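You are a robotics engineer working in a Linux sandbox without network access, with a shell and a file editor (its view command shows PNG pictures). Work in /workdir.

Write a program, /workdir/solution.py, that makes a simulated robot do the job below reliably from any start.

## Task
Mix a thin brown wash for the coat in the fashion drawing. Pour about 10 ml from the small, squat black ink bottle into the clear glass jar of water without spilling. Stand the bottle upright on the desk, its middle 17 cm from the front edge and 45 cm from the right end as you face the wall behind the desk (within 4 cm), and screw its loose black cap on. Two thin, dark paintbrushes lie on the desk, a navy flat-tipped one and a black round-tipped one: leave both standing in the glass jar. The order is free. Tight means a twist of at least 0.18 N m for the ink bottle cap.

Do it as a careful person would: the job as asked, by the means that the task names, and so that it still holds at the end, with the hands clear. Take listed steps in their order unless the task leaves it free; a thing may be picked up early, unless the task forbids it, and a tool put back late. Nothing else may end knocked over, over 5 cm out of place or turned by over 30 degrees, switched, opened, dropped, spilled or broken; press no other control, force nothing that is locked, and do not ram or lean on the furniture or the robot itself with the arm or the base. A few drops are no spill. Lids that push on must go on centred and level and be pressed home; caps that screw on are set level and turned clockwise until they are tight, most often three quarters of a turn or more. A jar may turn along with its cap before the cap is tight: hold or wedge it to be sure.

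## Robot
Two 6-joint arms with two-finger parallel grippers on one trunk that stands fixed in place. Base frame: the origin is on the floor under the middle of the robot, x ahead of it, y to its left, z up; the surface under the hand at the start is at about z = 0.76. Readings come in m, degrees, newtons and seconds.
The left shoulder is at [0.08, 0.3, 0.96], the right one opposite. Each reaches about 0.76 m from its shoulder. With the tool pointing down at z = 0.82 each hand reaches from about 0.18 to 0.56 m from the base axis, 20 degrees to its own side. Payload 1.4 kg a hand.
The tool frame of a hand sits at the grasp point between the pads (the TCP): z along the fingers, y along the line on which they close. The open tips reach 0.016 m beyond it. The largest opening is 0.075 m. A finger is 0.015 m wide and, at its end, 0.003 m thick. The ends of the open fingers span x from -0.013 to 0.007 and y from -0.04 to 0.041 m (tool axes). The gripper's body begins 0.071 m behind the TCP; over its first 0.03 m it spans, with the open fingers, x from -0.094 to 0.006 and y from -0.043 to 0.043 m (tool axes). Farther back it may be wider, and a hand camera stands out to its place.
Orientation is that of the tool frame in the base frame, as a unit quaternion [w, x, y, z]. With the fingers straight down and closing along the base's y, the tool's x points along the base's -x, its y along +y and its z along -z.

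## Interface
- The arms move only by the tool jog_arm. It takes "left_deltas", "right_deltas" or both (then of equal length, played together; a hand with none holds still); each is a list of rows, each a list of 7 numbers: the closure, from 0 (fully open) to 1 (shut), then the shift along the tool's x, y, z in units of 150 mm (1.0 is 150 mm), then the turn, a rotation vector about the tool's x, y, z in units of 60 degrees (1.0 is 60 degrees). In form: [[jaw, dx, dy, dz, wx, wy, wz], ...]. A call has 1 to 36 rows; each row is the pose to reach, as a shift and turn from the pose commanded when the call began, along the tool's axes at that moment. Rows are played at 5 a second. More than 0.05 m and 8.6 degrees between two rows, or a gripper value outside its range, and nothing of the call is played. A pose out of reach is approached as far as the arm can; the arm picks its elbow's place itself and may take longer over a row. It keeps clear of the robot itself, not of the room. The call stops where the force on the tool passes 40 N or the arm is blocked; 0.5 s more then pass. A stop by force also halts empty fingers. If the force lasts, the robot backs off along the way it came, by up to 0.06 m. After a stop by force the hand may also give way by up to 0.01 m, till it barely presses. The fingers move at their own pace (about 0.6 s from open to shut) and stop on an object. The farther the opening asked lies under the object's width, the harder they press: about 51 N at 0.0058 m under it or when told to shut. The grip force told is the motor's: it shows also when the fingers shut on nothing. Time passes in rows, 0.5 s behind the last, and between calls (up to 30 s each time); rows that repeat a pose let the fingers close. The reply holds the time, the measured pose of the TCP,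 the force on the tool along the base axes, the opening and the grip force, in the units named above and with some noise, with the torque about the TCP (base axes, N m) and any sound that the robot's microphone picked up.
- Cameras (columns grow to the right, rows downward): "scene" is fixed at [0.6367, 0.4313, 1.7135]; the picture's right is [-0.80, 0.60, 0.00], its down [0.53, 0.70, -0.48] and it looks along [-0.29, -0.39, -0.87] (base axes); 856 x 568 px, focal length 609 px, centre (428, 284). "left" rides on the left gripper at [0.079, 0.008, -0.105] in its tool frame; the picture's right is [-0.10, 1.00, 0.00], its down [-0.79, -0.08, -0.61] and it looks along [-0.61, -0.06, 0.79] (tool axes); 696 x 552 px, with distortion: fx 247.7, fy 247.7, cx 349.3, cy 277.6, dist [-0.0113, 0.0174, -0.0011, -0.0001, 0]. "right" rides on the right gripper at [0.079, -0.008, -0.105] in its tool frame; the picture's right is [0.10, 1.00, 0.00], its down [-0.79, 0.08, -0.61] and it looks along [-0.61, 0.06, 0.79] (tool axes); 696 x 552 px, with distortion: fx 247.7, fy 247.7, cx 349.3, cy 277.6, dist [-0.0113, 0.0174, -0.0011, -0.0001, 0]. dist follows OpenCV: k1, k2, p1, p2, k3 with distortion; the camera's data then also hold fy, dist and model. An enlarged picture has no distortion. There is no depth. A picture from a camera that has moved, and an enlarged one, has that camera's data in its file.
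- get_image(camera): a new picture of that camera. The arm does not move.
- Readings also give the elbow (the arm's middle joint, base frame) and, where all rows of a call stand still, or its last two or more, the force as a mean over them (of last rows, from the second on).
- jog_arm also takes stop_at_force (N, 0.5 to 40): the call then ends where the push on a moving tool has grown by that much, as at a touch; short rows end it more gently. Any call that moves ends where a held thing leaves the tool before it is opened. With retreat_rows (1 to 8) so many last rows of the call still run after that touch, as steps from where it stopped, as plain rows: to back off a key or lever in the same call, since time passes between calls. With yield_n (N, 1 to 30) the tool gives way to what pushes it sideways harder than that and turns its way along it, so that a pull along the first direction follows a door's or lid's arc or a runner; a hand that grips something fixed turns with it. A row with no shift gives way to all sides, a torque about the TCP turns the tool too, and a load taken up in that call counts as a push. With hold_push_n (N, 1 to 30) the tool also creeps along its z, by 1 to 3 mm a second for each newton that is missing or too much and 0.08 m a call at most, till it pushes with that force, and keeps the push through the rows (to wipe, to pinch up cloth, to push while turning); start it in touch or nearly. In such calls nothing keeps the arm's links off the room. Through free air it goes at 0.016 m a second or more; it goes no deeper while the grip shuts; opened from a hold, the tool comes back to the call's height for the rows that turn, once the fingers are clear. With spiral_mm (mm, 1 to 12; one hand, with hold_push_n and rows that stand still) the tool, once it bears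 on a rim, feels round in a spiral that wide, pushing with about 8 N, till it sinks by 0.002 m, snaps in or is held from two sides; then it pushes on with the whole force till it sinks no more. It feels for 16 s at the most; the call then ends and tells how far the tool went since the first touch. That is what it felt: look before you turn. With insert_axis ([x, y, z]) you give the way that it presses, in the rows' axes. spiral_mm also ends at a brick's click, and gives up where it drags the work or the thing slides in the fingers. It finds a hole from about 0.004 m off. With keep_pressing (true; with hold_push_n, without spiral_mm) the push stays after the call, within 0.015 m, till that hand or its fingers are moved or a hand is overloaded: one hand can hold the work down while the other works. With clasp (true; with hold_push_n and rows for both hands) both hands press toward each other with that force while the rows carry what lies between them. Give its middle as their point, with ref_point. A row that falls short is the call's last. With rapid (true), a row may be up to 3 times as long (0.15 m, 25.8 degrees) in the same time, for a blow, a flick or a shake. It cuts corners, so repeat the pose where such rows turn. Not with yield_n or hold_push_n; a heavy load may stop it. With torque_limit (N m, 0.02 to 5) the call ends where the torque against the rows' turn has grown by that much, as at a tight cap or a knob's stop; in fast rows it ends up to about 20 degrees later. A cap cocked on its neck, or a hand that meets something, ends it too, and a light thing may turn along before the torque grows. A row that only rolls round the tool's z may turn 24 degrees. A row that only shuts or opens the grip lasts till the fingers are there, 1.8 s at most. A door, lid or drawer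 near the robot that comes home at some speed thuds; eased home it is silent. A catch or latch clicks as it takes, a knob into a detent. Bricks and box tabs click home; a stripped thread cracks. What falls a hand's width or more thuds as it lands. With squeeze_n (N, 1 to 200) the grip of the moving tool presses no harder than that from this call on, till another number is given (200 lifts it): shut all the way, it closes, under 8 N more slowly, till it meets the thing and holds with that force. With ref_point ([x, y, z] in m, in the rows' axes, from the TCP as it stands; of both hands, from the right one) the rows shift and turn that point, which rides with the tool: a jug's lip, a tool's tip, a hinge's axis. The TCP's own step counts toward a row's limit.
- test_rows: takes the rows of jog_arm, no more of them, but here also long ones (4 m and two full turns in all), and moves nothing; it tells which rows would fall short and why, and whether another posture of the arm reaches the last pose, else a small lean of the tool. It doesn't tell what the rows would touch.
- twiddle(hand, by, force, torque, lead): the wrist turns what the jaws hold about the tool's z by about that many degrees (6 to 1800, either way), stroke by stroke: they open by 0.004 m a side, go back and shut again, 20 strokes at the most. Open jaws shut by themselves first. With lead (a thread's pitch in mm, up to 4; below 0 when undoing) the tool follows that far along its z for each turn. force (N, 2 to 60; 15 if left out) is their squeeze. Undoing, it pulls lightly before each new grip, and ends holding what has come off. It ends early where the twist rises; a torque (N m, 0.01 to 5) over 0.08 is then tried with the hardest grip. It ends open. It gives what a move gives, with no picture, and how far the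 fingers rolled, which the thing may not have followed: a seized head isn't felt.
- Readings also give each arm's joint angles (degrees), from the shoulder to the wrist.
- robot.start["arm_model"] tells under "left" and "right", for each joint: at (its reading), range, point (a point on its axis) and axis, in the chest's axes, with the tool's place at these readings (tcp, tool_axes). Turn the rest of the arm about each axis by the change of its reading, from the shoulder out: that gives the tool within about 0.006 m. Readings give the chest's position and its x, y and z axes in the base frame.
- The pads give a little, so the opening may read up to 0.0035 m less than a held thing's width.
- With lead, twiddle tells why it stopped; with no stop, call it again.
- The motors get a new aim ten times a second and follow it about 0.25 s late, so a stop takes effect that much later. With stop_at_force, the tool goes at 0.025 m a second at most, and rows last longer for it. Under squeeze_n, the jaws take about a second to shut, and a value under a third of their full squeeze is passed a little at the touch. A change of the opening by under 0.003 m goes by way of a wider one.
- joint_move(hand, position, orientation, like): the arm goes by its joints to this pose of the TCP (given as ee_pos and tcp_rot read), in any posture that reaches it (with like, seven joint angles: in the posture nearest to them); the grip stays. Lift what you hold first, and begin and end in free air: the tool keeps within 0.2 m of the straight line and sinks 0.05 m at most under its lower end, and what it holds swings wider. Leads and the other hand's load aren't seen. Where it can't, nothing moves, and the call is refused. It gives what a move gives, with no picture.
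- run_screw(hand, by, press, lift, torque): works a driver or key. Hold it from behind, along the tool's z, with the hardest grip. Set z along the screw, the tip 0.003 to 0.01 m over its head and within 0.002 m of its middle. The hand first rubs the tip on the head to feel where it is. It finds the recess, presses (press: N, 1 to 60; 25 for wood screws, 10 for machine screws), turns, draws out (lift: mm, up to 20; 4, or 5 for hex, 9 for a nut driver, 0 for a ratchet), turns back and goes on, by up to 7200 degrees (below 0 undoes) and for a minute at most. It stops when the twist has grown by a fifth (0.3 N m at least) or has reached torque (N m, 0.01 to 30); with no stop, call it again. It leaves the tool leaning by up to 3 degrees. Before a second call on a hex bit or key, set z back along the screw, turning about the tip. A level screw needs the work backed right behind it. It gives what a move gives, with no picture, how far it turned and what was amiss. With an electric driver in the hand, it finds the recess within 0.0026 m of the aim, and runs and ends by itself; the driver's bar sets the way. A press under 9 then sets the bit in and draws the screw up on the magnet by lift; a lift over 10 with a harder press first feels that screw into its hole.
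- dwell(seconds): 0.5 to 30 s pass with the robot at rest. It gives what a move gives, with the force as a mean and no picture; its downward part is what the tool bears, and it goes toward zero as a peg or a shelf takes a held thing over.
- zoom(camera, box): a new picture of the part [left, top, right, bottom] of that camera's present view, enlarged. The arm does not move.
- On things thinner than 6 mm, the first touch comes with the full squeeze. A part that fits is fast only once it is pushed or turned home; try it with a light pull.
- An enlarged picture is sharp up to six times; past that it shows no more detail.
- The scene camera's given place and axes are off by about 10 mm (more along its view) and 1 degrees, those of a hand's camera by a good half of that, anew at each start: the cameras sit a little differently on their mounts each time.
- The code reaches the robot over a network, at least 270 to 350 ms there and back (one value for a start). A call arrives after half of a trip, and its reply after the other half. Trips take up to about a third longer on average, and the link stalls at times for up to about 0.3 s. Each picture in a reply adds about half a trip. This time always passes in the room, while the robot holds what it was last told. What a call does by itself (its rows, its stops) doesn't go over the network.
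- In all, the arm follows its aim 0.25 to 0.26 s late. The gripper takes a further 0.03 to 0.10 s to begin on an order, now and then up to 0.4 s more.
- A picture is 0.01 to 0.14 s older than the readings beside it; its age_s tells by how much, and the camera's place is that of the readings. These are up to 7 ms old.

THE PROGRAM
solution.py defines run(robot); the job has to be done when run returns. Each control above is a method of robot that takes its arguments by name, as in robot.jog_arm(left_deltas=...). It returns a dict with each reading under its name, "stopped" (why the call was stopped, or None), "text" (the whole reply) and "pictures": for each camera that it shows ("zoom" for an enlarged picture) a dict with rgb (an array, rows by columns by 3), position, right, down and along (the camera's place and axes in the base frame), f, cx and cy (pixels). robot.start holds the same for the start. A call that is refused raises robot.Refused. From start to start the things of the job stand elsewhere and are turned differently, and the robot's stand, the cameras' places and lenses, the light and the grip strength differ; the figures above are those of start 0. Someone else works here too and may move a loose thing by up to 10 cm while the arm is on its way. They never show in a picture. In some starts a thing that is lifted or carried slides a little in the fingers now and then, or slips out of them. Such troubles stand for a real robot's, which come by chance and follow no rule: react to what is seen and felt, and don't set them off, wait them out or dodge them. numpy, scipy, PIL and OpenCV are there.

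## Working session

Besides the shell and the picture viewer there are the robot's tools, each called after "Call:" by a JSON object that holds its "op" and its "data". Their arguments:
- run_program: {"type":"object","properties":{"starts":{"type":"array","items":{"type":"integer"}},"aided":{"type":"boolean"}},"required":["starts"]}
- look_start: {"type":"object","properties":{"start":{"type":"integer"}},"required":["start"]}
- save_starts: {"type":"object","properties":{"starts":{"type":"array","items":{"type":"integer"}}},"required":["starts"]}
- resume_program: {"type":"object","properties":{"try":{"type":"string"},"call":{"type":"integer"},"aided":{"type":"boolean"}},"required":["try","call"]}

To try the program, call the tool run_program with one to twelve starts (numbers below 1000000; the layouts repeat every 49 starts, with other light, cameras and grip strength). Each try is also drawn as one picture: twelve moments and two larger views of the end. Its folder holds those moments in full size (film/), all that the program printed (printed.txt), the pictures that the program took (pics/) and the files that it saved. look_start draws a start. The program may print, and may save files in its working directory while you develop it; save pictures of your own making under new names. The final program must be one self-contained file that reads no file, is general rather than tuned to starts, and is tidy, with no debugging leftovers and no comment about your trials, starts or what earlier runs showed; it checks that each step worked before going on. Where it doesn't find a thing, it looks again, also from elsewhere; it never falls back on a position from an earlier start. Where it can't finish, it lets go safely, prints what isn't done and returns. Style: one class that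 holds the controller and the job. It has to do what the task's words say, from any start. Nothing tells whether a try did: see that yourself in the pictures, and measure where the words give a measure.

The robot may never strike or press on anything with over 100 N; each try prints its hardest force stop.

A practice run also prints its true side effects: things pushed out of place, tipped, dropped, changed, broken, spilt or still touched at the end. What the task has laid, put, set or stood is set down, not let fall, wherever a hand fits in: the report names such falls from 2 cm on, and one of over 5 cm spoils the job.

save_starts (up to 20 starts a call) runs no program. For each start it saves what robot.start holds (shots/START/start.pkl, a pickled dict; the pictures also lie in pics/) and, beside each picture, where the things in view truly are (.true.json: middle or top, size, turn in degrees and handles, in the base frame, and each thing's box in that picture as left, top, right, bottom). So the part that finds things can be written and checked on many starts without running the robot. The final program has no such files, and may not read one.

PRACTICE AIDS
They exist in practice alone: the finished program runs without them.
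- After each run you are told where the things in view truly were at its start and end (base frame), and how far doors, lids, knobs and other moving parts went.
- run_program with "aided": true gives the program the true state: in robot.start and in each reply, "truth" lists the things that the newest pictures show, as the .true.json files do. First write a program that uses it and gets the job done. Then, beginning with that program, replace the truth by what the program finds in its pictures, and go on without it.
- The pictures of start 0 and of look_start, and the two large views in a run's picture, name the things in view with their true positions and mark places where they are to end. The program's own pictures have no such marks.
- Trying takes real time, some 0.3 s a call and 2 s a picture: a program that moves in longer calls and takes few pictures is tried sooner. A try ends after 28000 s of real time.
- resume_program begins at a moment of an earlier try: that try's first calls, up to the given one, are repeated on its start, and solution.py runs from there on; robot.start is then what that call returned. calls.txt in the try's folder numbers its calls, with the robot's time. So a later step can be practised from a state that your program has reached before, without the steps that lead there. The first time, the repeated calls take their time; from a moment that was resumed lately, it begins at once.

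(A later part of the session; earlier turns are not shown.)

```bash
cd /workdir && cat src/70_handle.py
```

```text
    # ------------------------------------------------------------ keeping track of the things

    def note(self, name, T):
        """Records where a thing stands or lies; None takes it off the desk."""
        self.where.pop(name, None)
        self.posts.pop(name, None)
        if T is not None:
            self.where[name] = T
            if name in POSTS:
                self.posts[name] = (T[:3, 3], *POSTS[name])

    def place(self, name):
        """Where a thing is; the desk is searched again if that is not known."""
        for _ in range(2):
            if name not in self.where:
                self.look_around()
        if name not in self.where:
            raise RuntimeError(f'the {name} is not to be seen')
        return self.where[name][:3, 3]

    def spot_jar(self, views, near=None):
        guesses = [] if near is None else [on_desk(near, self.level - DESK)]
        water = find_jar(views, search_plan(self.desk, 0.002, near), self.level, guesses)
        if water is not None:
            self.level = water[2]
            self.note('jar', pose(p=on_desk(water)))
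        return water is not None

    def take_stock(self, views):
        """Finds the things that the job still needs, and maps the clutter around them."""
        self.where.clear()
        self.spot_jar(views)
        hiding = [(self.place('jar'), JAR_RADIUS + 0.003, self.level + 0.003)] if 'jar' in self.where else []
        bottle = find_bottle(views, search_plan(self.desk, 0.002), hiding)
        if bottle is not None:
            self.note('bottle', pose(p=bottle))
            hiding.append(self.posts['bottle'])
        if 'cap on' not in self.done:
            self.note('cap', find_cap(views, search_plan(self.desk, 0.001), hiding))
        lying_about = [name for name in BRUSHES if name not in self.done]
        for name, T in find_brushes(views, search_plan(self.desk, 0.001, depth=0.44), lying_about, hiding).items():
            self.note(name, T)
        bare, known = from_above(views, self.plan, 0.004, ('desk',), hiding)
        x, y, _ = np.moveaxis(apply(inv(self.desk), self.plan.points), -1, 0)
        clutter = ndimage.binary_opening((bare < 0.5) & known)
        for centre, radius, _ in self.posts.values():
            clutter &= np.linalg.norm(self.plan.points - centre, axis=-1) > 1.2 * radius
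        self.gaps = ndimage.distance_transform_edt(~clutter & (x > 0) & (y > 0)).astype(np.float32) * self.plan.step
        self.floor = LOW_FLOOR

    def look_around(self):
        """Searches the desk with all three cameras."""
        for hand in SIDE:
            self.park(hand)
        self.floor = HIGH_FLOOR
        views = self.scene_tiles()
        for hand in SIDE:
            views += self.tour(hand, 5)
            self.park(hand)
        self.take_stock(views)

    def observe(self, hand, point):
        """A picture of a point from above, taken by a free hand; as a list, empty if the hand cannot get there."""
        n = 3000
        R = leaning(self.random.uniform(-180, 180, n), self.random.uniform(-20, 50, n))
        sight = unit(np.c_[self.random.normal(0, 0.45, (n, 2)), -np.ones(n)])
        cameras = point - sight * self.random.uniform(0.2, 0.3, (n, 1))
        poses = pose(R, cameras - R @ self.mount(hand)[:3, 3])
        seen = apply(inv(poses @ self.mount(hand)), point)
        poses = poses[(np.abs(seen[:, 0]) < 0.7 * seen[:, 2]) & (np.abs(seen[:, 1] / seen[:, 2] + 0.45) < 0.25)]
        score = self.ease(hand, poses[:, None], least=0.03)
        if not len(score) or score.max() < 0:
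            return []
        self.travel(hand, poses[np.argmax(score)])
        self.call('dwell', seconds=0.5)
        return [self.look(hand)]

    def confirm_jar(self, helper):
        """Looks whether the jar still stands where it did; tells how far it has been moved."""
        before = self.place('jar')
        view = self.zoom('scene', self.scene, around(before + 0.06 * EZ, 0.15), 140)
        views = [] if view is None else [view]
        if not self.spot_jar(views, before):
            views += self.observe(helper, before + 0.06 * EZ)
            self.park(helper)
            if not self.spot_jar(views, before):
                raise RuntimeError('the jar is not where it was')
        return np.linalg.norm(self.place('jar') - before)

    def close_up(self, hand, name, T, spread, reach=0.006):
        """A thing's pose as a hand's camera shows it enlarged; None if it is not about there."""
        balls = COVERS[name]
        corners = np.concatenate([around(apply(T, along * EZ), radius + 0.015) for along, radius in balls])
        view = self.zoom(hand, self.camera(hand), corners, 116)
        if view is None:
            return None
        shape = rod(*BRUSHES[name][1:3]) if name in BRUSHES else {'bottle': BOTTLE, 'cap': CAP}[name]
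        T, support = fit_shape([view], T, shape, spread, reach, least=0.25)
        return T if support > 0.4 else None

    def recheck(self, hand, name):
        """Measures a thing on the desk anew from close by."""
        before = self.where[name]
        T = self.close_up(hand, name, before, (3, 0, 0, 0, 4, 1) if name in BRUSHES else (0, 0, 0, 5, 5, 1.5))
        if T is None or np.linalg.norm((T - before)[:3, 3]) > 0.012:
            raise RuntimeError(f'the {name} is not where it was')
        self.note(name, T)

    # ------------------------------------------------------------ choosing poses

    def ease(self, hand, poses, opening=None, ignore=(), least=0.002, **options):
        """How comfortably an arm takes every pose of each row, up to 2; far below zero where it cannot."""
        q = self.solve(hand, poses)
        joints = joint_room(q).min(1)
        room, good = np.full(len(q), -1.0), joints > 2
        if good.any():
            each = self.room(hand, q[good].reshape(-1, 6), opening, ignore, **options)
            room[good] = each.reshape(good.sum(), -1).min(1)
        return np.where(room > least, np.minimum(joints / 15, 1) + np.minimum(room / (least + 0.023), 1), -99)

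    def gap(self, points, ignore=()):
        """The free room on the desk around points."""
        gap = sample(self.gaps, cells(self.plan, points))
        for name, (centre, radius, _) in self.posts.items():
            if name not in ignore:
                gap = np.minimum(gap, np.linalg.norm((points - centre)[..., :2], axis=-1) - radius)
        return gap

    def best_grasp(self, hand, name, poses, opening, bonus=0.0):
        """The score of the best grasp, and that grasp; fingers that would come down on clutter count against it."""
        points = apply(poses, finger_points(opening))
        low = points[..., 2] < DESK + 0.011
        crowded = (low * np.clip(1 - self.gap(points, [name]) / 0.003, 0, 1)).sum(1) / np.maximum(low.sum(1), 1)
        score = self.ease(hand, np.stack([poses, hover(poses)], 1), opening, ('desk', name)) + bonus
        score -= 4 * crowded * (name not in BRUSHES)
        return score.max(), poses[np.argmax(score)]

    def best_stand(self, hand, held, spots, bonus):
        """The score of the best way to put a thing down on one of the spots, and the tool's pose for it."""
        index, heading = grid(np.arange(len(spots)), np.arange(-180, 180, 15.0))
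        poses = pose(rot(EZ, heading), spots[index] * (1, 1, 0)) @ held.rest @ inv(held.T)
        gap = self.gap(apply(poses @ held.T, COVERS[held.name][:, :1] * EZ), [held.name]) - COVERS[held.name][:, 1]
        rough = np.where(gap.min(1) > 0.002, np.minimum(joint_room(self.solve(hand, poses)) / 15, 1) + bonus[index], -99)
        best = np.argsort(-rough)[:400]
        score = self.ease(hand, np.stack([poses[best], hover(poses[best])], 1), held.width + 0.02,
                          ('desk', held.name), loaded=False)
        score += np.where(rough[best] > -9, bonus[index[best]] + np.minimum(gap[best].min(1) / 0.02, 1), -99)
        return score.max(), poses[best[np.argmax(score)]]

    def free_spots(self):
        spots = on_desk(np.stack(grid(np.arange(0.2, 0.62, 0.025), np.arange(-0.55, 0.55, 0.025)), -1))
        return spots[(self.gap(spots, ['bottle']) > 0.035) & (apply(inv(self.desk), spots)[:, 0] > 0.06)]

    def sweeps(self, hand, spots):
        """For a hand that turns a cap over each spot: the heading to begin at, and how far it can turn from there."""
        headings = heading_of(spots - shoulder(hand))[:, None] + np.arange(105, -106, -15)
        poses = pose(leaning(headings, 0 * headings), spots[:, None] + 0.058 * EZ).reshape(-1, 4, 4)
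        free = self.ease(hand, np.stack([poses, shifted(poses, 0.09 * EZ)], 1), 0.045, ('bottle', 'cap', 'other'),
                         0.012, loaded=False).reshape(headings.shape) > 0
        runs = free.astype(int)
        for k in range(runs.shape[1] - 2, -1, -1):
            runs[:, k] *= 1 + runs[:, k + 1]
        return headings[np.arange(len(spots)), runs.argmax(1)], 15.0 * (runs.max(1) - 1)

    def turning_spots(self, hand):
        """Spots where a hand can work on the bottle from above, and how good they are."""
        spots = self.free_spots()
        reach = np.linalg.norm((spots - shoulder(hand))[:, :2], axis=1)
        spots, reach = spots[reach < 0.48], reach[reach < 0.48]
        sweep = self.sweeps(hand, spots)[1]
        bonus = np.where(sweep >= 90, sweep / 70 - 5 * np.abs(reach - 0.37), -99)
        if 'cap' in self.where:
            bonus += 10 * np.minimum(np.linalg.norm(spots - self.place('cap'), axis=1) - 0.28, 0)
        return spots, bonus

    def best_meeting(self, hand, poses, takes, opening, bonus):
        """The row of poses of one hand that goes best with the other hand's taking hold, as its index."""
        other = OTHER[hand]
        q, p = self.solve(hand, poses), self.solve(other, np.stack([takes, backed(takes, 0.05)], 1))
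        rough = np.minimum(np.minimum(joint_room(q).min(1), joint_room(p).min(1)) / 15, 1)
        rough = np.where(rough > 0.2, rough + bonus, -99)
        best = np.argsort(-rough)[:300]
        room = np.minimum(self.room(hand, q[best].reshape(-1, 6), ignore=('other',)).reshape(len(best), -1).min(1),
                          self.room(other, p[best].reshape(-1, 6), opening, ('other',)).reshape(len(best), -1).min(1))
        score = rough[best] + np.where(room > 0.01, np.minimum(room / 0.03, 1), -99)
        for k in best[np.argsort(-score)[:np.sum(score > -9)]]:
            if min(self.room(other, p[k], opening, loaded=False, other=mine).min() for mine in q[k]) > 0.003:
                return k
        raise RuntimeError('the hands find no place to meet')

    # ------------------------------------------------------------ taking and leaving

    def hold(self, hand, name, T, width, squeeze, rest):
        """Shuts the fingers on a thing at T; rest is its pose when it lies or stands on the desk's origin."""
        reached = self.grip(hand, 0, squeeze, 7)
        if not max(width - 0.005, 0.0008) < reached < width + 0.003:
            self.grip(hand, min(width + 0.02, OPEN))
            raise RuntimeError(f'the {hand} hand has missed the {name}')
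        self.held[hand] = SimpleNamespace(name=name, T=inv(self.tcp(hand)) @ T, width=width, reached=reached, rest=rest)

    def holding(self, hand):
        """Whether a hand still has what it took."""
        if self.held[hand] and self.opening(hand) < max(0.4 * self.held[hand].reached, self.held[hand].reached - 0.008):
            self.held[hand] = None
        return self.held[hand] is not None

    def check_hold(self, hand):
        name = self.held[hand].name
        if not self.holding(hand):
            raise RuntimeError(f'the {name} has slipped out of the {hand} hand')

    def measure_held(self, hand):
        """Sees how a thing sits between the fingers: it can slide along them and swivel about their line."""
        self.check_hold(hand)
        held = self.held[hand]
        T = self.close_up(hand, held.name, self.tcp(hand) @ held.T, (0.3, 3, 0, 4, 0.5, 4), 0.008)
        if T is not None:
            held.T = inv(self.tcp(hand)) @ T
        return T is not None

    def approach(self, hand, name, grasp, opening):
        """Brings the fingers to a thing on the desk, looking again on the way; gives the pose to grasp it from."""
        relative = inv(self.where[name]) @ grasp
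        self.jaw[hand] = opening
        self.travel(hand, hover(grasp))
        self.settle(hand, hover(grasp), 0.002)
        self.look(hand)
        self.recheck(hand, name)
        self.shift(hand, shifted(self.where[name] @ relative, 0.004 * EZ), tolerance=0.0012)
        return self.where[name] @ relative

    def pick(self, hand, name, grasp, width, squeeze):
        opening = width + (0.012 if name in BRUSHES else 0.017)
        relative = inv(self.where[name]) @ grasp
        self.approach(hand, name, grasp, opening)
        if name not in BRUSHES:
            self.recheck(hand, name)
        T = self.where[name]
        self.shift(hand, T @ relative, 0.15, tolerance=0.0008, point=TIP * EZ)
        self.hold(hand, name, T, width, squeeze, shifted(T, -T[:3, 3] * (1, 1, 0)))
        self.note(name, None)
        self.shift(hand, hover(self.tcp(hand), 0.01), 0.3)
        self.check_hold(hand)

    def put(self, hand, spots, bonus):
        """Sets what a hand holds down on the best of the spots, and draws the hand back."""
        held = self.held[hand]
        score, T = self.best_stand(hand, held, spots, bonus)
        if score < -9:
            raise RuntimeError(f'the {hand} hand finds no place for the {held.name}')
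        self.travel(hand, hover(T), level=held.name == 'bottle', speed=0.7)
        self.shift(hand, shifted(T, 0.005 * EZ), 0.3, tolerance=0.0015)
        self.shift(hand, shifted(T, -0.001 * EZ), 0.1)
        self.bear_down(hand, 4)
        self.bear_down(hand, 0.5)
        self.check_hold(hand)
        rest = self.tcp(hand) @ held.T
        self.let_go(hand)
        self.note(held.name, shifted(pose(rot(EZ, heading_of(rest[:3, 1]) - heading_of(held.rest[:3, 1]))) @ held.rest,
                                     rest[:3, 3] * (1, 1, 0)))
        self.shift(hand, hover(self.tcp(hand)))

    def bear_down(self, hand, force):
        """Changes the force with which a hand presses down; it eases off where it has got to."""
        aim = self.aim[hand] if force > self.press[hand] else self.joints(hand)
        self.send(hand, [aim] * (3 + int(abs(force - self.press[hand]) / 4)), press=force)

    def let_go(self, hand):
        self.grip(hand, min(self.held[hand].width + 0.022, OPEN), rows=4)
        self.held[hand] = None
        if self.press[hand]:
            self.bear_down(hand, 0)

    def shift(self, hand, T, speed=0.4, **options):
        stopped = self.slide(hand, T, speed, **options)
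        if stopped:
            raise RuntimeError(f'the {hand} hand was stopped: {stopped}')
```

```bash
cd /workdir && cat src/30_vision.py src/40_find.py src/42_things.py
```

```text
# ---------------------------------------------------------------- pictures

def make_view(picture, T=None):
    """A picture with its lens and pose, and with its colours sorted."""
    if T is None:
        u, _, v = np.linalg.svd(np.c_[picture['right'], picture['down'], picture['along']])
        T = pose(u @ v, picture['position'])
    rgb = np.asarray(picture['rgb'])
    log = np.log(cv2.GaussianBlur(rgb.astype(np.float32), (0, 0), 0.8) + 4)
    red, yellow = log[..., 0] - log[..., 1], log[..., 1] - log[..., 2]
    desk = (red > 0.1) & (red < 0.56) & (yellow > 0.54) & (log[..., 0] > 4.1)
    grey = rgb.astype(np.float32) @ np.float32([0.35, 0.5, 0.15]) + 5
    bright = grey / desk_level(grey, desk, np.percentile(grey, 70))
    pale = 1 - yellow / desk_level(yellow, desk, 0.75)
    return SimpleNamespace(
        rgb=rgb, T=T, f=picture['f'], centre=np.array([picture['cx'], picture['cy']]) - 0.5,
        dist=np.asarray(picture.get('dist', np.zeros(5)), float), hand=None, clear=np.ones(rgb.shape[:2], bool),
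        desk=desk, light=np.log(grey), bright=bright, dark=np.clip((0.8 - bright) / 0.5, 0, 1), red=red,
        pale=pale, watery=np.clip(pale / 0.24, 0, 1) * np.clip((0.8 - pale) / 0.15, 0, 1) * (bright > 0.5))


def desk_level(image, desk, default):
    """The value that an image has on the bare desk around each pixel."""
    usual = np.median(image[desk]) if desk.mean() > 0.01 else default
    mask = desk.astype(np.float32)
    total, count = (cv2.GaussianBlur(cv2.resize(a, None, fx=0.125, fy=0.125, interpolation=cv2.INTER_AREA), (0, 0), 5)
                    for a in (image * mask, mask))
    return cv2.resize((total + 0.03 * usual) / (count + 0.03), image.shape[::-1])


def project(view, points):
    """Pixels of points in the base frame; far outside the picture for points that it cannot show."""
    X = (np.asarray(points, float) - view.T[:3, 3]) @ view.T[:3, :3]
    z = np.maximum(X[..., 2], 1e-4)
    x, y = X[..., 0] / z, X[..., 1] / z
    r = np.minimum(x * x + y * y, 4.0)
    k1, k2, p1, p2, _ = view.dist
    g = 1 + k1 * r + k2 * r * r
    uv = np.stack([x * g + 2 * p1 * x * y + p2 * (r + 2 * x * x), y * g + p1 * (r + 2 * y * y) + 2 * p2 * x * y], -1)
    return np.where((r < 4.0)[..., None], view.centre + view.f * uv, -9999.0)


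def rays(view, uv):
    """Directions, in the camera's frame, through pixels."""
    n = (np.asarray(uv, float).reshape(-1, 1, 2) - view.centre) / view.f
    n = cv2.undistortPoints(n, np.eye(3), view.dist).reshape(-1, 2)
    return np.c_[n, np.ones(len(n))]


def hit(T, directions, height=0.0):
    """Where a camera's rays meet a level plane."""
    d = directions @ T[:3, :3].T
    return T[:3, 3] + d * ((DESK + height - T[2, 3]) / d[:, 2])[:, None]


def sample(image, uv, outside=0.0):
    """An image's values at pixels of any shape."""
    flat = np.asarray(uv, np.float32).reshape(-1, 2)
    padded = np.zeros((-(-len(flat) // 1024) * 1024, 2), np.float32)
    padded[:len(flat)] = flat
    values = cv2.remap(np.asarray(image, np.float32), padded.reshape(-1, 1024, 2), None, cv2.INTER_LINEAR,
                       borderValue=(outside,) * 4)
    return values.reshape((-1,) + image.shape[2:])[:len(flat)].reshape(uv.shape[:-1] + image.shape[2:])


def make_plan(low, high, step):
    """A top-down grid on the desk's plane."""
    x, y = np.meshgrid(np.arange(low[0], high[0], step), np.arange(low[1], high[1], step), indexing='ij')
    return SimpleNamespace(low=np.array(low[:2], float), step=step, points=on_desk(np.stack([x, y], -1)))


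def cells(plan, points):
    """Where points lie in an image on a grid, as its pixels."""
    return ((points[..., :2] - plan.low) / plan.step)[..., ::-1]


def search_plan(desk, step, near=None, depth=0.54):
    """A grid whose cells are marked where a thing can be within reach, or near a given place."""
    low, high = ((0.0, -0.85), (0.9, 0.85)) if near is None else (near[:2] - 0.24, near[:2] + 0.24)
    plan = make_plan(low, high, step)
    x, y, _ = np.moveaxis(apply(inv(desk), plan.points), -1, 0)
    far = np.min([np.linalg.norm((plan.points - shoulder(hand))[..., :2], axis=-1) for hand in SIDE], axis=0)
    plan.allowed = (x > 0.005) & (x < depth) & (y > 0.02) & (far < 0.82)
    if near is not None:
        plan.allowed &= np.linalg.norm((plan.points - near)[..., :2], axis=-1) < 0.17
    return plan


def footprint(view, points):
    """The size of a pixel on the desk."""
    d = points - view.T[:3, 3]
    far = np.linalg.norm(d, axis=-1)
    return far / view.f * np.maximum(d @ view.T[:3, 2] / far, 0) ** 1.5 / np.sqrt(np.abs(d[..., 2]) / far)


def blur_within(image, mask, sigma):
    mask = mask.astype(np.float32)
    return cv2.GaussianBlur(image * mask, (0, 0), sigma) / np.maximum(cv2.GaussianBlur(mask, (0, 0), sigma), 1e-4)


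def grain(view, plan):
    """The fine pattern of the bare desk from above, and where the view shows it."""
    uv = project(view, plan.points)
    bare = cv2.erode((view.desk & view.clear).astype(np.uint8), np.ones((5, 5), np.uint8))
    mask = (sample(bare, uv) > 0.99) & (footprint(view, plan.points) < 0.003)
    light = sample(view.light, uv)
    pattern = blur_within(light, mask, 0.0012 / plan.step) - blur_within(light, mask, 0.005 / plan.step)
    return np.clip(pattern, -0.025, 0.025) * mask, mask


def match_patches(pattern, mask, reference, half, reach, stride):
    """Pairs of cells at which patches of one pattern recur in another."""
    pairs = []
    filled = cv2.blur(mask.astype(np.float32), (2 * half + 1,) * 2)
    for i, j in zip(*grid(np.arange(half, mask.shape[0] - half, stride), np.arange(half, mask.shape[1] - half, stride))):
        if filled[i, j] < 0.7:
            continue
        i0, j0 = max(i - half - reach, 0), max(j - half - reach, 0)
        window = reference[i0:i + half + reach + 1, j0:j + half + reach + 1]
        if np.count_nonzero(window) < 0.3 * window.size:
            continue
        r = cv2.matchTemplate(window + 1e-4, pattern[i - half:i + half + 1, j - half:j + half + 1], cv2.TM_CCORR_NORMED)
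        a, b = np.unravel_index(r.argmax(), r.shape)
        if r[a, b] > 0.3 and 0 < a < r.shape[0] - 1 and 0 < b < r.shape[1] - 1:
            da = (r[a - 1, b] - r[a + 1, b]) / (2 * (r[a - 1, b] - 2 * r[a, b] + r[a + 1, b]) - 1e-9)
            db = (r[a, b - 1] - r[a, b + 1]) / (2 * (r[a, b - 1] - 2 * r[a, b] + r[a, b + 1]) - 1e-9)
            pairs.append((i, j, i0 + half + a + da, j0 + half + b + db))
    return np.array(pairs).reshape(-1, 4)


def nudged(T, x):
    """A pose turned about its own origin by x[:3] degrees and shifted by x[3:] millimetres."""
    return pose(turned(x[:3]) @ T[:3, :3], T[:3, 3] + np.asarray(x[3:]) / 1000)


def fit_camera(T, directions, points):
    """The camera pose near T whose rays meet the desk at the points, the misses in mm, and the fit's sharpness."""
    for _ in range(4):
        trials = np.array([(hit(nudged(T, x), directions) - points)[:, :2].ravel() * 1000
                           for x in np.r_[np.zeros((1, 6)), 0.01 * np.eye(6)]])
        weight = 1 / np.sqrt(1 + (trials[0] / max(2 * np.median(np.abs(trials[0])), 0.4)) ** 2)
        J = (trials[1:] - trials[0]).T / 0.01 * weight[:, None]
        T = nudged(T, -np.linalg.solve(J.T @ J + 1e-3 * np.eye(6), J.T @ (trials[0] * weight)))
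    return T, (hit(T, directions) - points)[:, :2].ravel() * 1000, J.T @ J


def locate(view, plan, reference, rough):
    """Moves a view to the pose at which it matches the desk's grain; gives the matches, or None."""
    begun = view.T
    stages = ((22, 75, 30, 0.005),) * rough + ((20, 14, 20, 0.002), (16, 4, 14, 0.0012))
    for half, reach, stride, tolerance in stages:
        pairs = match_patches(*grain(view, plan), reference, half, reach, stride)
        seen, true = plan.low + pairs[:, :2] * plan.step, plan.low + pairs[:, 2:] * plan.step
        good = cv2.findHomography(seen, true, cv2.RANSAC, tolerance, maxIters=4000)[1] if len(pairs) >= 10 else None
        if good is None or good.sum() < 9:
            view.T = begun
            return None
        good = good.ravel() > 0
        directions, points = (on_desk(seen[good]) - view.T[:3, 3]) @ view.T[:3, :3], on_desk(true[good])
        view.T, _, sharpness = fit_camera(view.T, directions, points)
    if len(points) < 30:
        view.T = begun
        return None
    keep = np.linspace(0, len(points) - 1, min(len(points), 150)).astype(int)
    spread = np.sqrt(np.diag(np.linalg.inv(sharpness + 1e-3 * np.eye(6)))) * 0.8
    return SimpleNamespace(directions=directions[keep], points=points[keep], spread=spread)


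def finger_tips(views, hand):
    """Rays to the tips of the open fingers, which stay dark while the desk passes behind them."""
    view = SimpleNamespace(**{**vars(views[0]), 'T': camera_mount(hand)})
    light = np.percentile([v.light - np.median(v.light[v.desk]) for v in views], 75, axis=0)
    light = cv2.resize(np.exp(light).astype(np.float32), None, fx=4, fy=4, interpolation=cv2.INTER_CUBIC)
    tips = []
    for u, v in project(view, FINGER_TIPS):
        left, top = int(4 * (u - 45)), int(4 * (v - 45))
        part = light[top:top + 400, left:left + 360]
        dark = part < (np.percentile(part, 3) + np.median(part[:40])) / 2
        labels, count = ndimage.label(dark)
        sizes = ndimage.sum(dark, labels, np.arange(1, count + 1))
        rows, columns = np.nonzero(labels == 1 + np.argmax(sizes))
        near = rows <= rows.min() + 4
        tips.append(((left + columns[near].mean() + 0.5) / 4 - 0.5, (top + rows.min()) / 4 - 0.5))
    return rays(view, tips)


# ---------------------------------------------------------------- finding things

def find_desk(views):
    """The desk's frame (front right corner, x toward the wall, y to the left), and whether the right end was seen."""
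    plan = make_plan((-0.5, -1.3), (1.5, 1.0), 0.005)
    bare, shown = np.zeros(plan.points.shape[:2]), np.zeros(plan.points.shape[:2])
    for view in views:
        uv = project(view, plan.points)
        weight = (footprint(view, plan.points) < 0.008) / (footprint(view, plan.points) + 0.002)
        bare += weight * sample(view.desk, uv)
        shown += weight * sample(view.clear & (view.desk | (view.light > np.median(view.light[view.desk]) - 0.8)), uv)
    desk = ndimage.binary_opening(bare > np.maximum(0.5 * shown, 1), iterations=3)
    labels, count = ndimage.label(desk)
    desk = np.isin(labels, 1 + np.nonzero(ndimage.sum(desk, labels, np.arange(1, count + 1)) > 200)[0])
    beyond = (shown > 1) & (bare < 0.2 * shown)
    rim = plan.points[ndimage.binary_dilation(beyond, iterations=2) & desk & ~ndimage.binary_erosion(desk)][:, :2]
    inside = plan.points[desk][::3, :2]
    if len(inside) < 500:
        raise RuntimeError('the desk is not in view')

    def edge(normal):
        offset = np.percentile(inside @ normal, 0.3)
        along = rim @ normal
        on = np.abs(along - offset) < 0.008
        return on.sum(), np.median(along[on]) - 0.8 * plan.step if on.any() else offset, rim[on]

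    def support(angle):
        count, offset, _ = edge(rot(EZ, angle)[:2, 0])
        return (count + 0.5 * edge(rot(EZ, angle)[:2, 1])[0]) * (offset > 0.05)

    angle = max(np.arange(-62, 62, 0.5), key=support)
    front = edge(rot(EZ, angle)[:2, 0])[2] @ rot(EZ, angle)[:2, :2]
    angle -= np.degrees(np.polyfit(front[:, 1], front[:, 0], 1)[0])
    R = rot(EZ, angle)
    count, right, _ = edge(R[:2, 1])
    return pose(R, R @ (edge(R[:2, 0])[1], right, 0)), count > 20


def pixel_size(view, points):
    return np.linalg.norm(points - view.T[:3, 3], axis=-1) / view.f


def shown(view, points, posts=()):
    """Whether a view shows points: within the picture, not behind an arm and not behind one of the posts."""
    seen = sample(view.clear, project(view, points)) > 0.99
    for centre, radius, top in posts:
        ray = view.T[:3, 3] - points
        share = ((centre - points)[..., :2] * ray[..., :2]).sum(-1) / (ray[..., :2] ** 2).sum(-1)
        share = np.clip(share, 0, np.maximum((top - points[..., 2]) / np.maximum(ray[..., 2], 1e-3), 0))
        seen &= np.linalg.norm((points + share[..., None] * ray - centre)[..., :2], axis=-1) > radius
    return seen


def from_above(views, plan, height, names, posts=()):
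    """The views' images on a level plane, averaged by their sharpness there, and where any view shows it."""
    points = plan.points + height * EZ
    total, count = np.zeros((len(names),) + points.shape[:2], np.float32), np.zeros(points.shape[:2], np.float32)
    for view in views:
        inside = np.argwhere(sample(view.clear, project(view, points[::8, ::8])) > 0)
        if not len(inside):
            continue
        part = tuple(slice(max(8 * a - 8, 0), 8 * b + 9) for a, b in zip(inside.min(0), inside.max(0)))
        p = points[part]
        steep = unit(view.T[:3, 3] - p)[..., 2]
        weight = shown(view, p, posts) * (steep > 0.3) * steep ** 2 / (footprint(view, p) * 1000 + 0.7) ** 2
        uv = project(view, p)
        count[part] += weight
        for image, name in zip(total, names):
            image[part] += weight * sample(getattr(view, name), uv)
    return *(total / np.maximum(count, 1e-6)), count > 0.01


def ring_mean(image, known, plan, inner, outer):
    """Means over a ring around each cell; zero where too little of the ring is known."""
    steps = np.arange(-int(outer / plan.step), int(outer / plan.step) + 1) * plan.step
    radius = np.hypot(steps[:, None], steps)
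    kernel = ((radius >= inner) & (radius <= outer)).astype(np.float32)
    total, count = (cv2.filter2D(a.astype(np.float32), -1, kernel / kernel.sum(), borderType=cv2.BORDER_CONSTANT)
                    for a in (image * known, known))
    return total / np.maximum(count, 0.75)


def peaks(score, plan, least, count=4):
    tops = np.argwhere((score == ndimage.maximum_filter(score, int(0.04 / plan.step))) & (score > least) & plan.allowed)
    return [plan.points[i, j] for i, j in sorted(tops, key=lambda cell: -score[tuple(cell)])[:count]]


def outline(view, T, profile):
    """Points on the outline of a turned shape at T, and the directions that lead out of it across the view."""
    eye = apply(inv(T), view.T[:3, 3])
    out = unit(np.diff(profile, axis=0)[:, ::-1] * (1, -1))
    around = rot(EZ, np.arange(0, 360, 6.0))[:, :, 0]
    facing = out[:, :1] * (around @ eye - profile[:-1, :1]) + out[:, 1:] * (eye[2] - profile[:-1, 1:]) > 0
    convex = out[:-1, 0] * out[1:, 1] - out[:-1, 1] * out[1:, 0] > 0
    i, j = np.nonzero((facing[:-1] != facing[1:]) & convex[:, None])
    parts = [(profile[i + 1], out[i] + out[i + 1], around[j], np.cross(EZ, around[j]))]
    for a, b, n in zip(profile, profile[1:], out):
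        cosine = (n @ a - n[1] * eye[2]) / (n[0] * np.hypot(*eye[:2]) + 1e-12)
        for side in (-1, 1) if abs(cosine) < 1 else ():
            way = rot(EZ, heading_of(eye) + side * np.degrees(np.arccos(cosine)))[:, 0]
            places = np.linspace(a, b, 3 + int(np.linalg.norm(b - a) / 0.0013))[1:-1]
            parts.append((places, *(np.tile(v, (len(places), 1)) for v in (n, way, (b - a)[0] * way + (b - a)[1] * EZ))))
    place, normal, way, tangent = (np.concatenate(column) for column in zip(*parts))
    points = place[:, :1] * way + place[:, 1:] * EZ
    across = unit(np.cross(points - eye, tangent))
    across *= np.sign((across * (normal[:, :1] * way + normal[:, 1:] * EZ)).sum(1))[:, None]
    sight = (points + 0.001 * across)[:, None] + unit(points - eye)[:, None] * np.linspace(-0.05, 0.05, 41)[:, None]
    free = np.all(np.hypot(sight[..., 0], sight[..., 1]) >= np.interp(sight[..., 2], *profile[1:-1].T[::-1], 0, 0), 1)
    return apply(T, points[free]), across[free] @ T[:3, :3].T


def edges(view, image, points, across, reach, least):
    """How far along the given directions an image falls most steeply; NaN where it falls by less than least."""
    pixel = np.median(pixel_size(view, points))
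    step = max(pixel / 2, reach / 30, 0.00012)
    n = int(reach / step) + 1
    uv = project(view, points[:, None] + np.arange(-n - 4, n + 5)[:, None] * step * across[:, None])
    values = sample(image, uv)
    fall = -ndimage.gaussian_filter1d(values, 1.3, order=1)[:, 3:-3]
    k = 1 + np.argmax(fall[:, 1:-1] * (1 - 0.4 * np.linspace(-1, 1, 2 * n + 1) ** 2), axis=1)
    rows = np.arange(len(k))
    a, b, c = (fall[rows, k + d] for d in (-1, 0, 1))
    offset = (k - n - 1 + np.clip((a - c) / np.minimum(2 * (a - 2 * b + c), -1e-9), -0.5, 0.5)) * step
    visible = sample(view.clear, uv)[rows[:, None], k[:, None] + np.arange(7)].min(1) > 0.99
    return np.where(visible & (values[rows, k] - values[rows, k + 6] > least), offset, np.nan), visible, pixel


def fit_shape(views, T, profile, spread, reach, image='dark', least=0.3):
    """Moves a turned shape onto its outline in the views, by turns and shifts along its own axes whose likely
    sizes are spread (degrees, mm). Gives its pose and the share of the visible outline that was found."""
    spread, moved, found, total = np.maximum(spread, 1e-4), np.zeros(6), 0, 0
    for scale in (1, 0.6, 0.35, 0.2, 0.2):
        rows, found, total = [], 0, 0
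        for view in views:
            points, across = outline(view, T, profile)
            if shown(view, points).sum() < 6:
                continue
            offset, visible, pixel = edges(view, getattr(view, image), points, across, max(reach * scale, 0.0012), least)
            good, noise = ~np.isnan(offset), np.hypot(0.25, 500 * pixel)
            local, way = apply(inv(T), points[good]) * 1000, across[good] @ T[:3, :3]
            rows.append(np.c_[np.radians(np.cross(local, way)), way, offset[good] * 1000] / noise)
            found += (np.abs(offset[good]) < 0.0006 + 0.5 * pixel).sum() / noise
            total += max(visible.sum(), 0.4 * len(points)) / noise
        if sum(map(len, rows)) < 12:
            return T, 0.0
        rows, x = np.concatenate(rows), np.zeros(6)
        for _ in range(8):
            miss = rows[:, 6] - rows[:, :6] @ x
            weight = 0.2 / (1 + (miss / max(1.5 * np.median(np.abs(miss)), 0.7)) ** 2) ** 2
            J = rows[:, :6] * weight[:, None]
            x = np.linalg.solve(J.T @ rows[:, :6] + np.diag(spread ** -2.0), J.T @ rows[:, 6] - moved / spread ** 2)
        T, moved = T @ pose(turned(x[:3]), x[3:] / 1000), moved + x
    return T, found / total


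def best_shape(views, places, profile, spread, reach, needed, **options):
    fits = [fit_shape(views, pose(p=place), profile, spread, reach, **options) for place in places]
    T, support = max(fits, key=lambda fit: fit[1], default=(None, 0))
    return T[:3, 3] if support > needed else None


def find_bottle(views, plan, posts=()):
    """The foot of the ink bottle: a black dome with desk around it."""
    dark, desk, known = from_above(views, plan, 0.028, ('dark', 'desk'), posts)
    score = np.minimum(ring_mean(dark, known, plan, 0, 0.014), ring_mean(dark, known, plan, 0.014, 0.02))
    score *= 1 - ring_mean(dark, known, plan, 0.028, 0.038)
    score *= np.minimum(ring_mean(desk, known, plan, 0.032, 0.05) / 0.35, 1)
    return best_shape(views, peaks(score, plan, 0.45), BOTTLE, (0, 0, 0, 10, 10, 0), 0.007, 0.5)


def find_cap(views, plan, posts=()):
    """The foot of the cap: a low black ring."""
    dark, desk, known = from_above(views, plan, 0.007, ('dark', 'desk'), posts)
    score = ring_mean(dark, known, plan, 0.006, 0.0125) * (1 - ring_mean(dark, known, plan, 0.017, 0.023))
    score *= np.minimum(ring_mean(desk, known, plan, 0.018, 0.032) / 0.3, 1)
    return best_shape(views, peaks(score, plan, 0.42), CAP, (0, 0, 0, 10, 10, 0), 0.005, 0.45)


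def find_jar(views, plan, level=None, guesses=()):
    """The middle of the water's surface, which is greyer than the desk seen through the glass around it."""
    places = list(guesses)
    for height in (0.045, 0.06, 0.075) if level is None else (level - DESK,):
        watery, desk, known = from_above(views, plan, height, ('watery', 'desk'))
        score = ring_mean(watery, known, plan, 0, 0.034) * (1 - ring_mean(watery, known, plan, 0.043, 0.065))
        score *= np.minimum(ring_mean(desk, known, plan, 0.05, 0.08) / 0.35, 1)
        places += [place + height * EZ for place in peaks(score, plan, 0.3, 3)]
    surface = np.array([(0, -0.0001), (WATER_RADIUS, -0.0001), (WATER_RADIUS, 0), (0, 0)])
    return best_shape(views, places, surface, (0, 0, 0, 10, 10, 10 if level is None else 0.5), 0.012, 0.35,
                      image='pale', least=0.06)


def rod(begin, end):
    return np.array([(0, begin), (BRUSH_RADIUS, begin), (BRUSH_RADIUS, end), (0, end)])


def lying(point, direction):
    """The frame of a brush that lies on the desk: z along it, x up."""
    direction = unit(direction * (1, 1, 0))
    return pose(np.c_[EZ, np.cross(direction, EZ), direction], on_desk(point, BRUSH_RADIUS))


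def rod_pattern(views, T, along, posts=()):
    """Along a frame's z: the brightness across a thin rod against its background, how much paler its middle is,
    and where these are known."""
    points = apply(T, along[:, None] * EZ)
    offsets = np.array([-7, -6, -3.4, -1.4, -0.7, 0, 0.7, 1.4, 3.4, 6, 7]) / 1000
    total, count = np.zeros((2, len(along), len(offsets))), np.zeros(len(along))
    for view in views:
        across = np.cross(T[:3, 2], unit(points - view.T[:3, 3]))
        strip = points[:, None] + offsets[:, None] * unit(across)[:, None]
        bright, pale = (sample(image, project(view, strip)) for image in (view.bright, view.pale))
        behind = np.minimum(bright[:, :2].mean(1), bright[:, -2:].mean(1))
        weight = shown(view, strip, posts).all(1) * (behind > 0.5) * np.linalg.norm(across, axis=1)
        weight = weight / (pixel_size(view, points) * 1000 + 0.4) ** 3
        total += weight[:, None] * np.array([bright / np.maximum(behind, 0.5)[:, None], pale])
        count += weight
    bright, pale = total / np.maximum(count, 1e-9)[:, None]
    return bright[:, 2:-2], pale[:, 4:-4].mean(1) - pale[:, [0, -1]].max(1), count > 0.02


def match_brush(views, T, name, reach, posts=()):
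    """Slides a brush's pattern along a frame's z. Gives the frame at the bristles' tip and the length that fits."""
    ferrule, handle, end, length = BRUSHES[name]
    along = np.arange(-reach - 0.015, reach + length + 0.015, 0.001)
    across, pale, known = rod_pattern(views, T, along, posts)
    core = ndimage.uniform_filter1d(across[:, 2:-2].mean(1), 3)
    dark = np.clip((0.62 - across[:, 1:-1].min(1)) / 0.12, -1, 1)
    if (known & (dark > 0)).sum() < 50:
        return T, -1.0
    thin = np.clip((across[:, [0, -1]].mean(1) - 0.68) / 0.08, -1, 1)
    metal = np.minimum((core - 1.25 * np.percentile(core[known & (dark > 0)], 40) - 0.02) / 0.07,
                       np.maximum(pale - 0.25, 0.72 - core) / 0.1)
    signs = (np.minimum(-dark, 0), np.zeros(len(along)), np.clip(metal, -1, 1), np.minimum(dark, thin),
             np.clip((core - 1.2) / 0.15, -1, 1))
    s = np.arange(-0.015, length + 0.0145, 0.001)
    part = np.select([s < -0.002, s < ferrule, s < handle, s < end, s < length], range(5), 0)
    sums = np.array([np.correlate(sign * known, 1.0 * (part == k), 'valid') for k, sign in enumerate(signs)]) / 1000
    gain = ndimage.uniform_filter1d((2, 0, 1.5, 1, 1.5) @ sums, 3)
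    k = np.argmax(gain)
    return T @ pose(p=(along[k] + 0.015) * EZ), gain[k] if sums[2, k] > 0.004 else 0.0


def align_brush(views, T, name, reach):
    return fit_shape(views, T, rod(*BRUSHES[name][1:3]), (3, 0, 0, 0, 4, 0), reach, least=0.2)[0]


def find_brushes(views, plan, names, posts=()):
    """The frames of brushes on the desk, by name: thin dark rods with a paler ferrule at the bristles' end."""
    bright, known = from_above(views, plan, BRUSH_RADIUS, ('bright',), posts)
    bright = np.where(known, np.minimum(bright, 1), 0).astype(np.float32)
    beside = cv2.morphologyEx(bright, cv2.MORPH_CLOSE, cv2.getStructuringElement(cv2.MORPH_ELLIPSE, (11, 11)))
    thin = ((bright < 0.72 * beside) & (beside > 0.65) & known & plan.allowed).astype(np.uint8)
    segments = cv2.HoughLinesP(thin, 1, np.pi / 360, 35, minLineLength=45, maxLineGap=6)
    ends = [plan.points[s[1::2], s[0::2]] for s in ([] if segments is None else segments.reshape(-1, 4))]
    lines, fits = [], []
    for a, b in sorted(ends, key=lambda pair: -np.linalg.norm(pair[0] - pair[1])):
        if len(lines) > 24 or any(np.all(np.abs(apply(inv(T), [a, b])[:, 1:]) < (0.005, 0.16)) for T in lines):
            continue
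        half = np.linalg.norm(b - a) / 2
        T = fit_shape(views, lying((a + b) / 2, b - a), rod(-half, half), (4, 0, 0, 0, 4, 0), 0.004, least=0.2)[0]
        lines.append(T)
        for name in BRUSHES:
            for way in (T[:3, 2], -T[:3, 2]):
                fits.append((name, *match_brush(views, lying(T[:3, 3] - 0.1 * way, way), name, 0.1, posts), len(lines)))
    found, taken = {}, set()
    for name, T, gain, line in sorted(fits, key=lambda fit: -fit[2]):
        within = sample(plan.allowed, cells(plan, apply(T, [(0, 0, 0.02), (0, 0, 0.06)]))).all()
        if gain > 0.075 and within and name not in found and line not in taken:
            found[name] = align_brush(views, T, name, 0.002)
            taken.add(line)
    return {name: T for name, T in found.items() if name in names}
```

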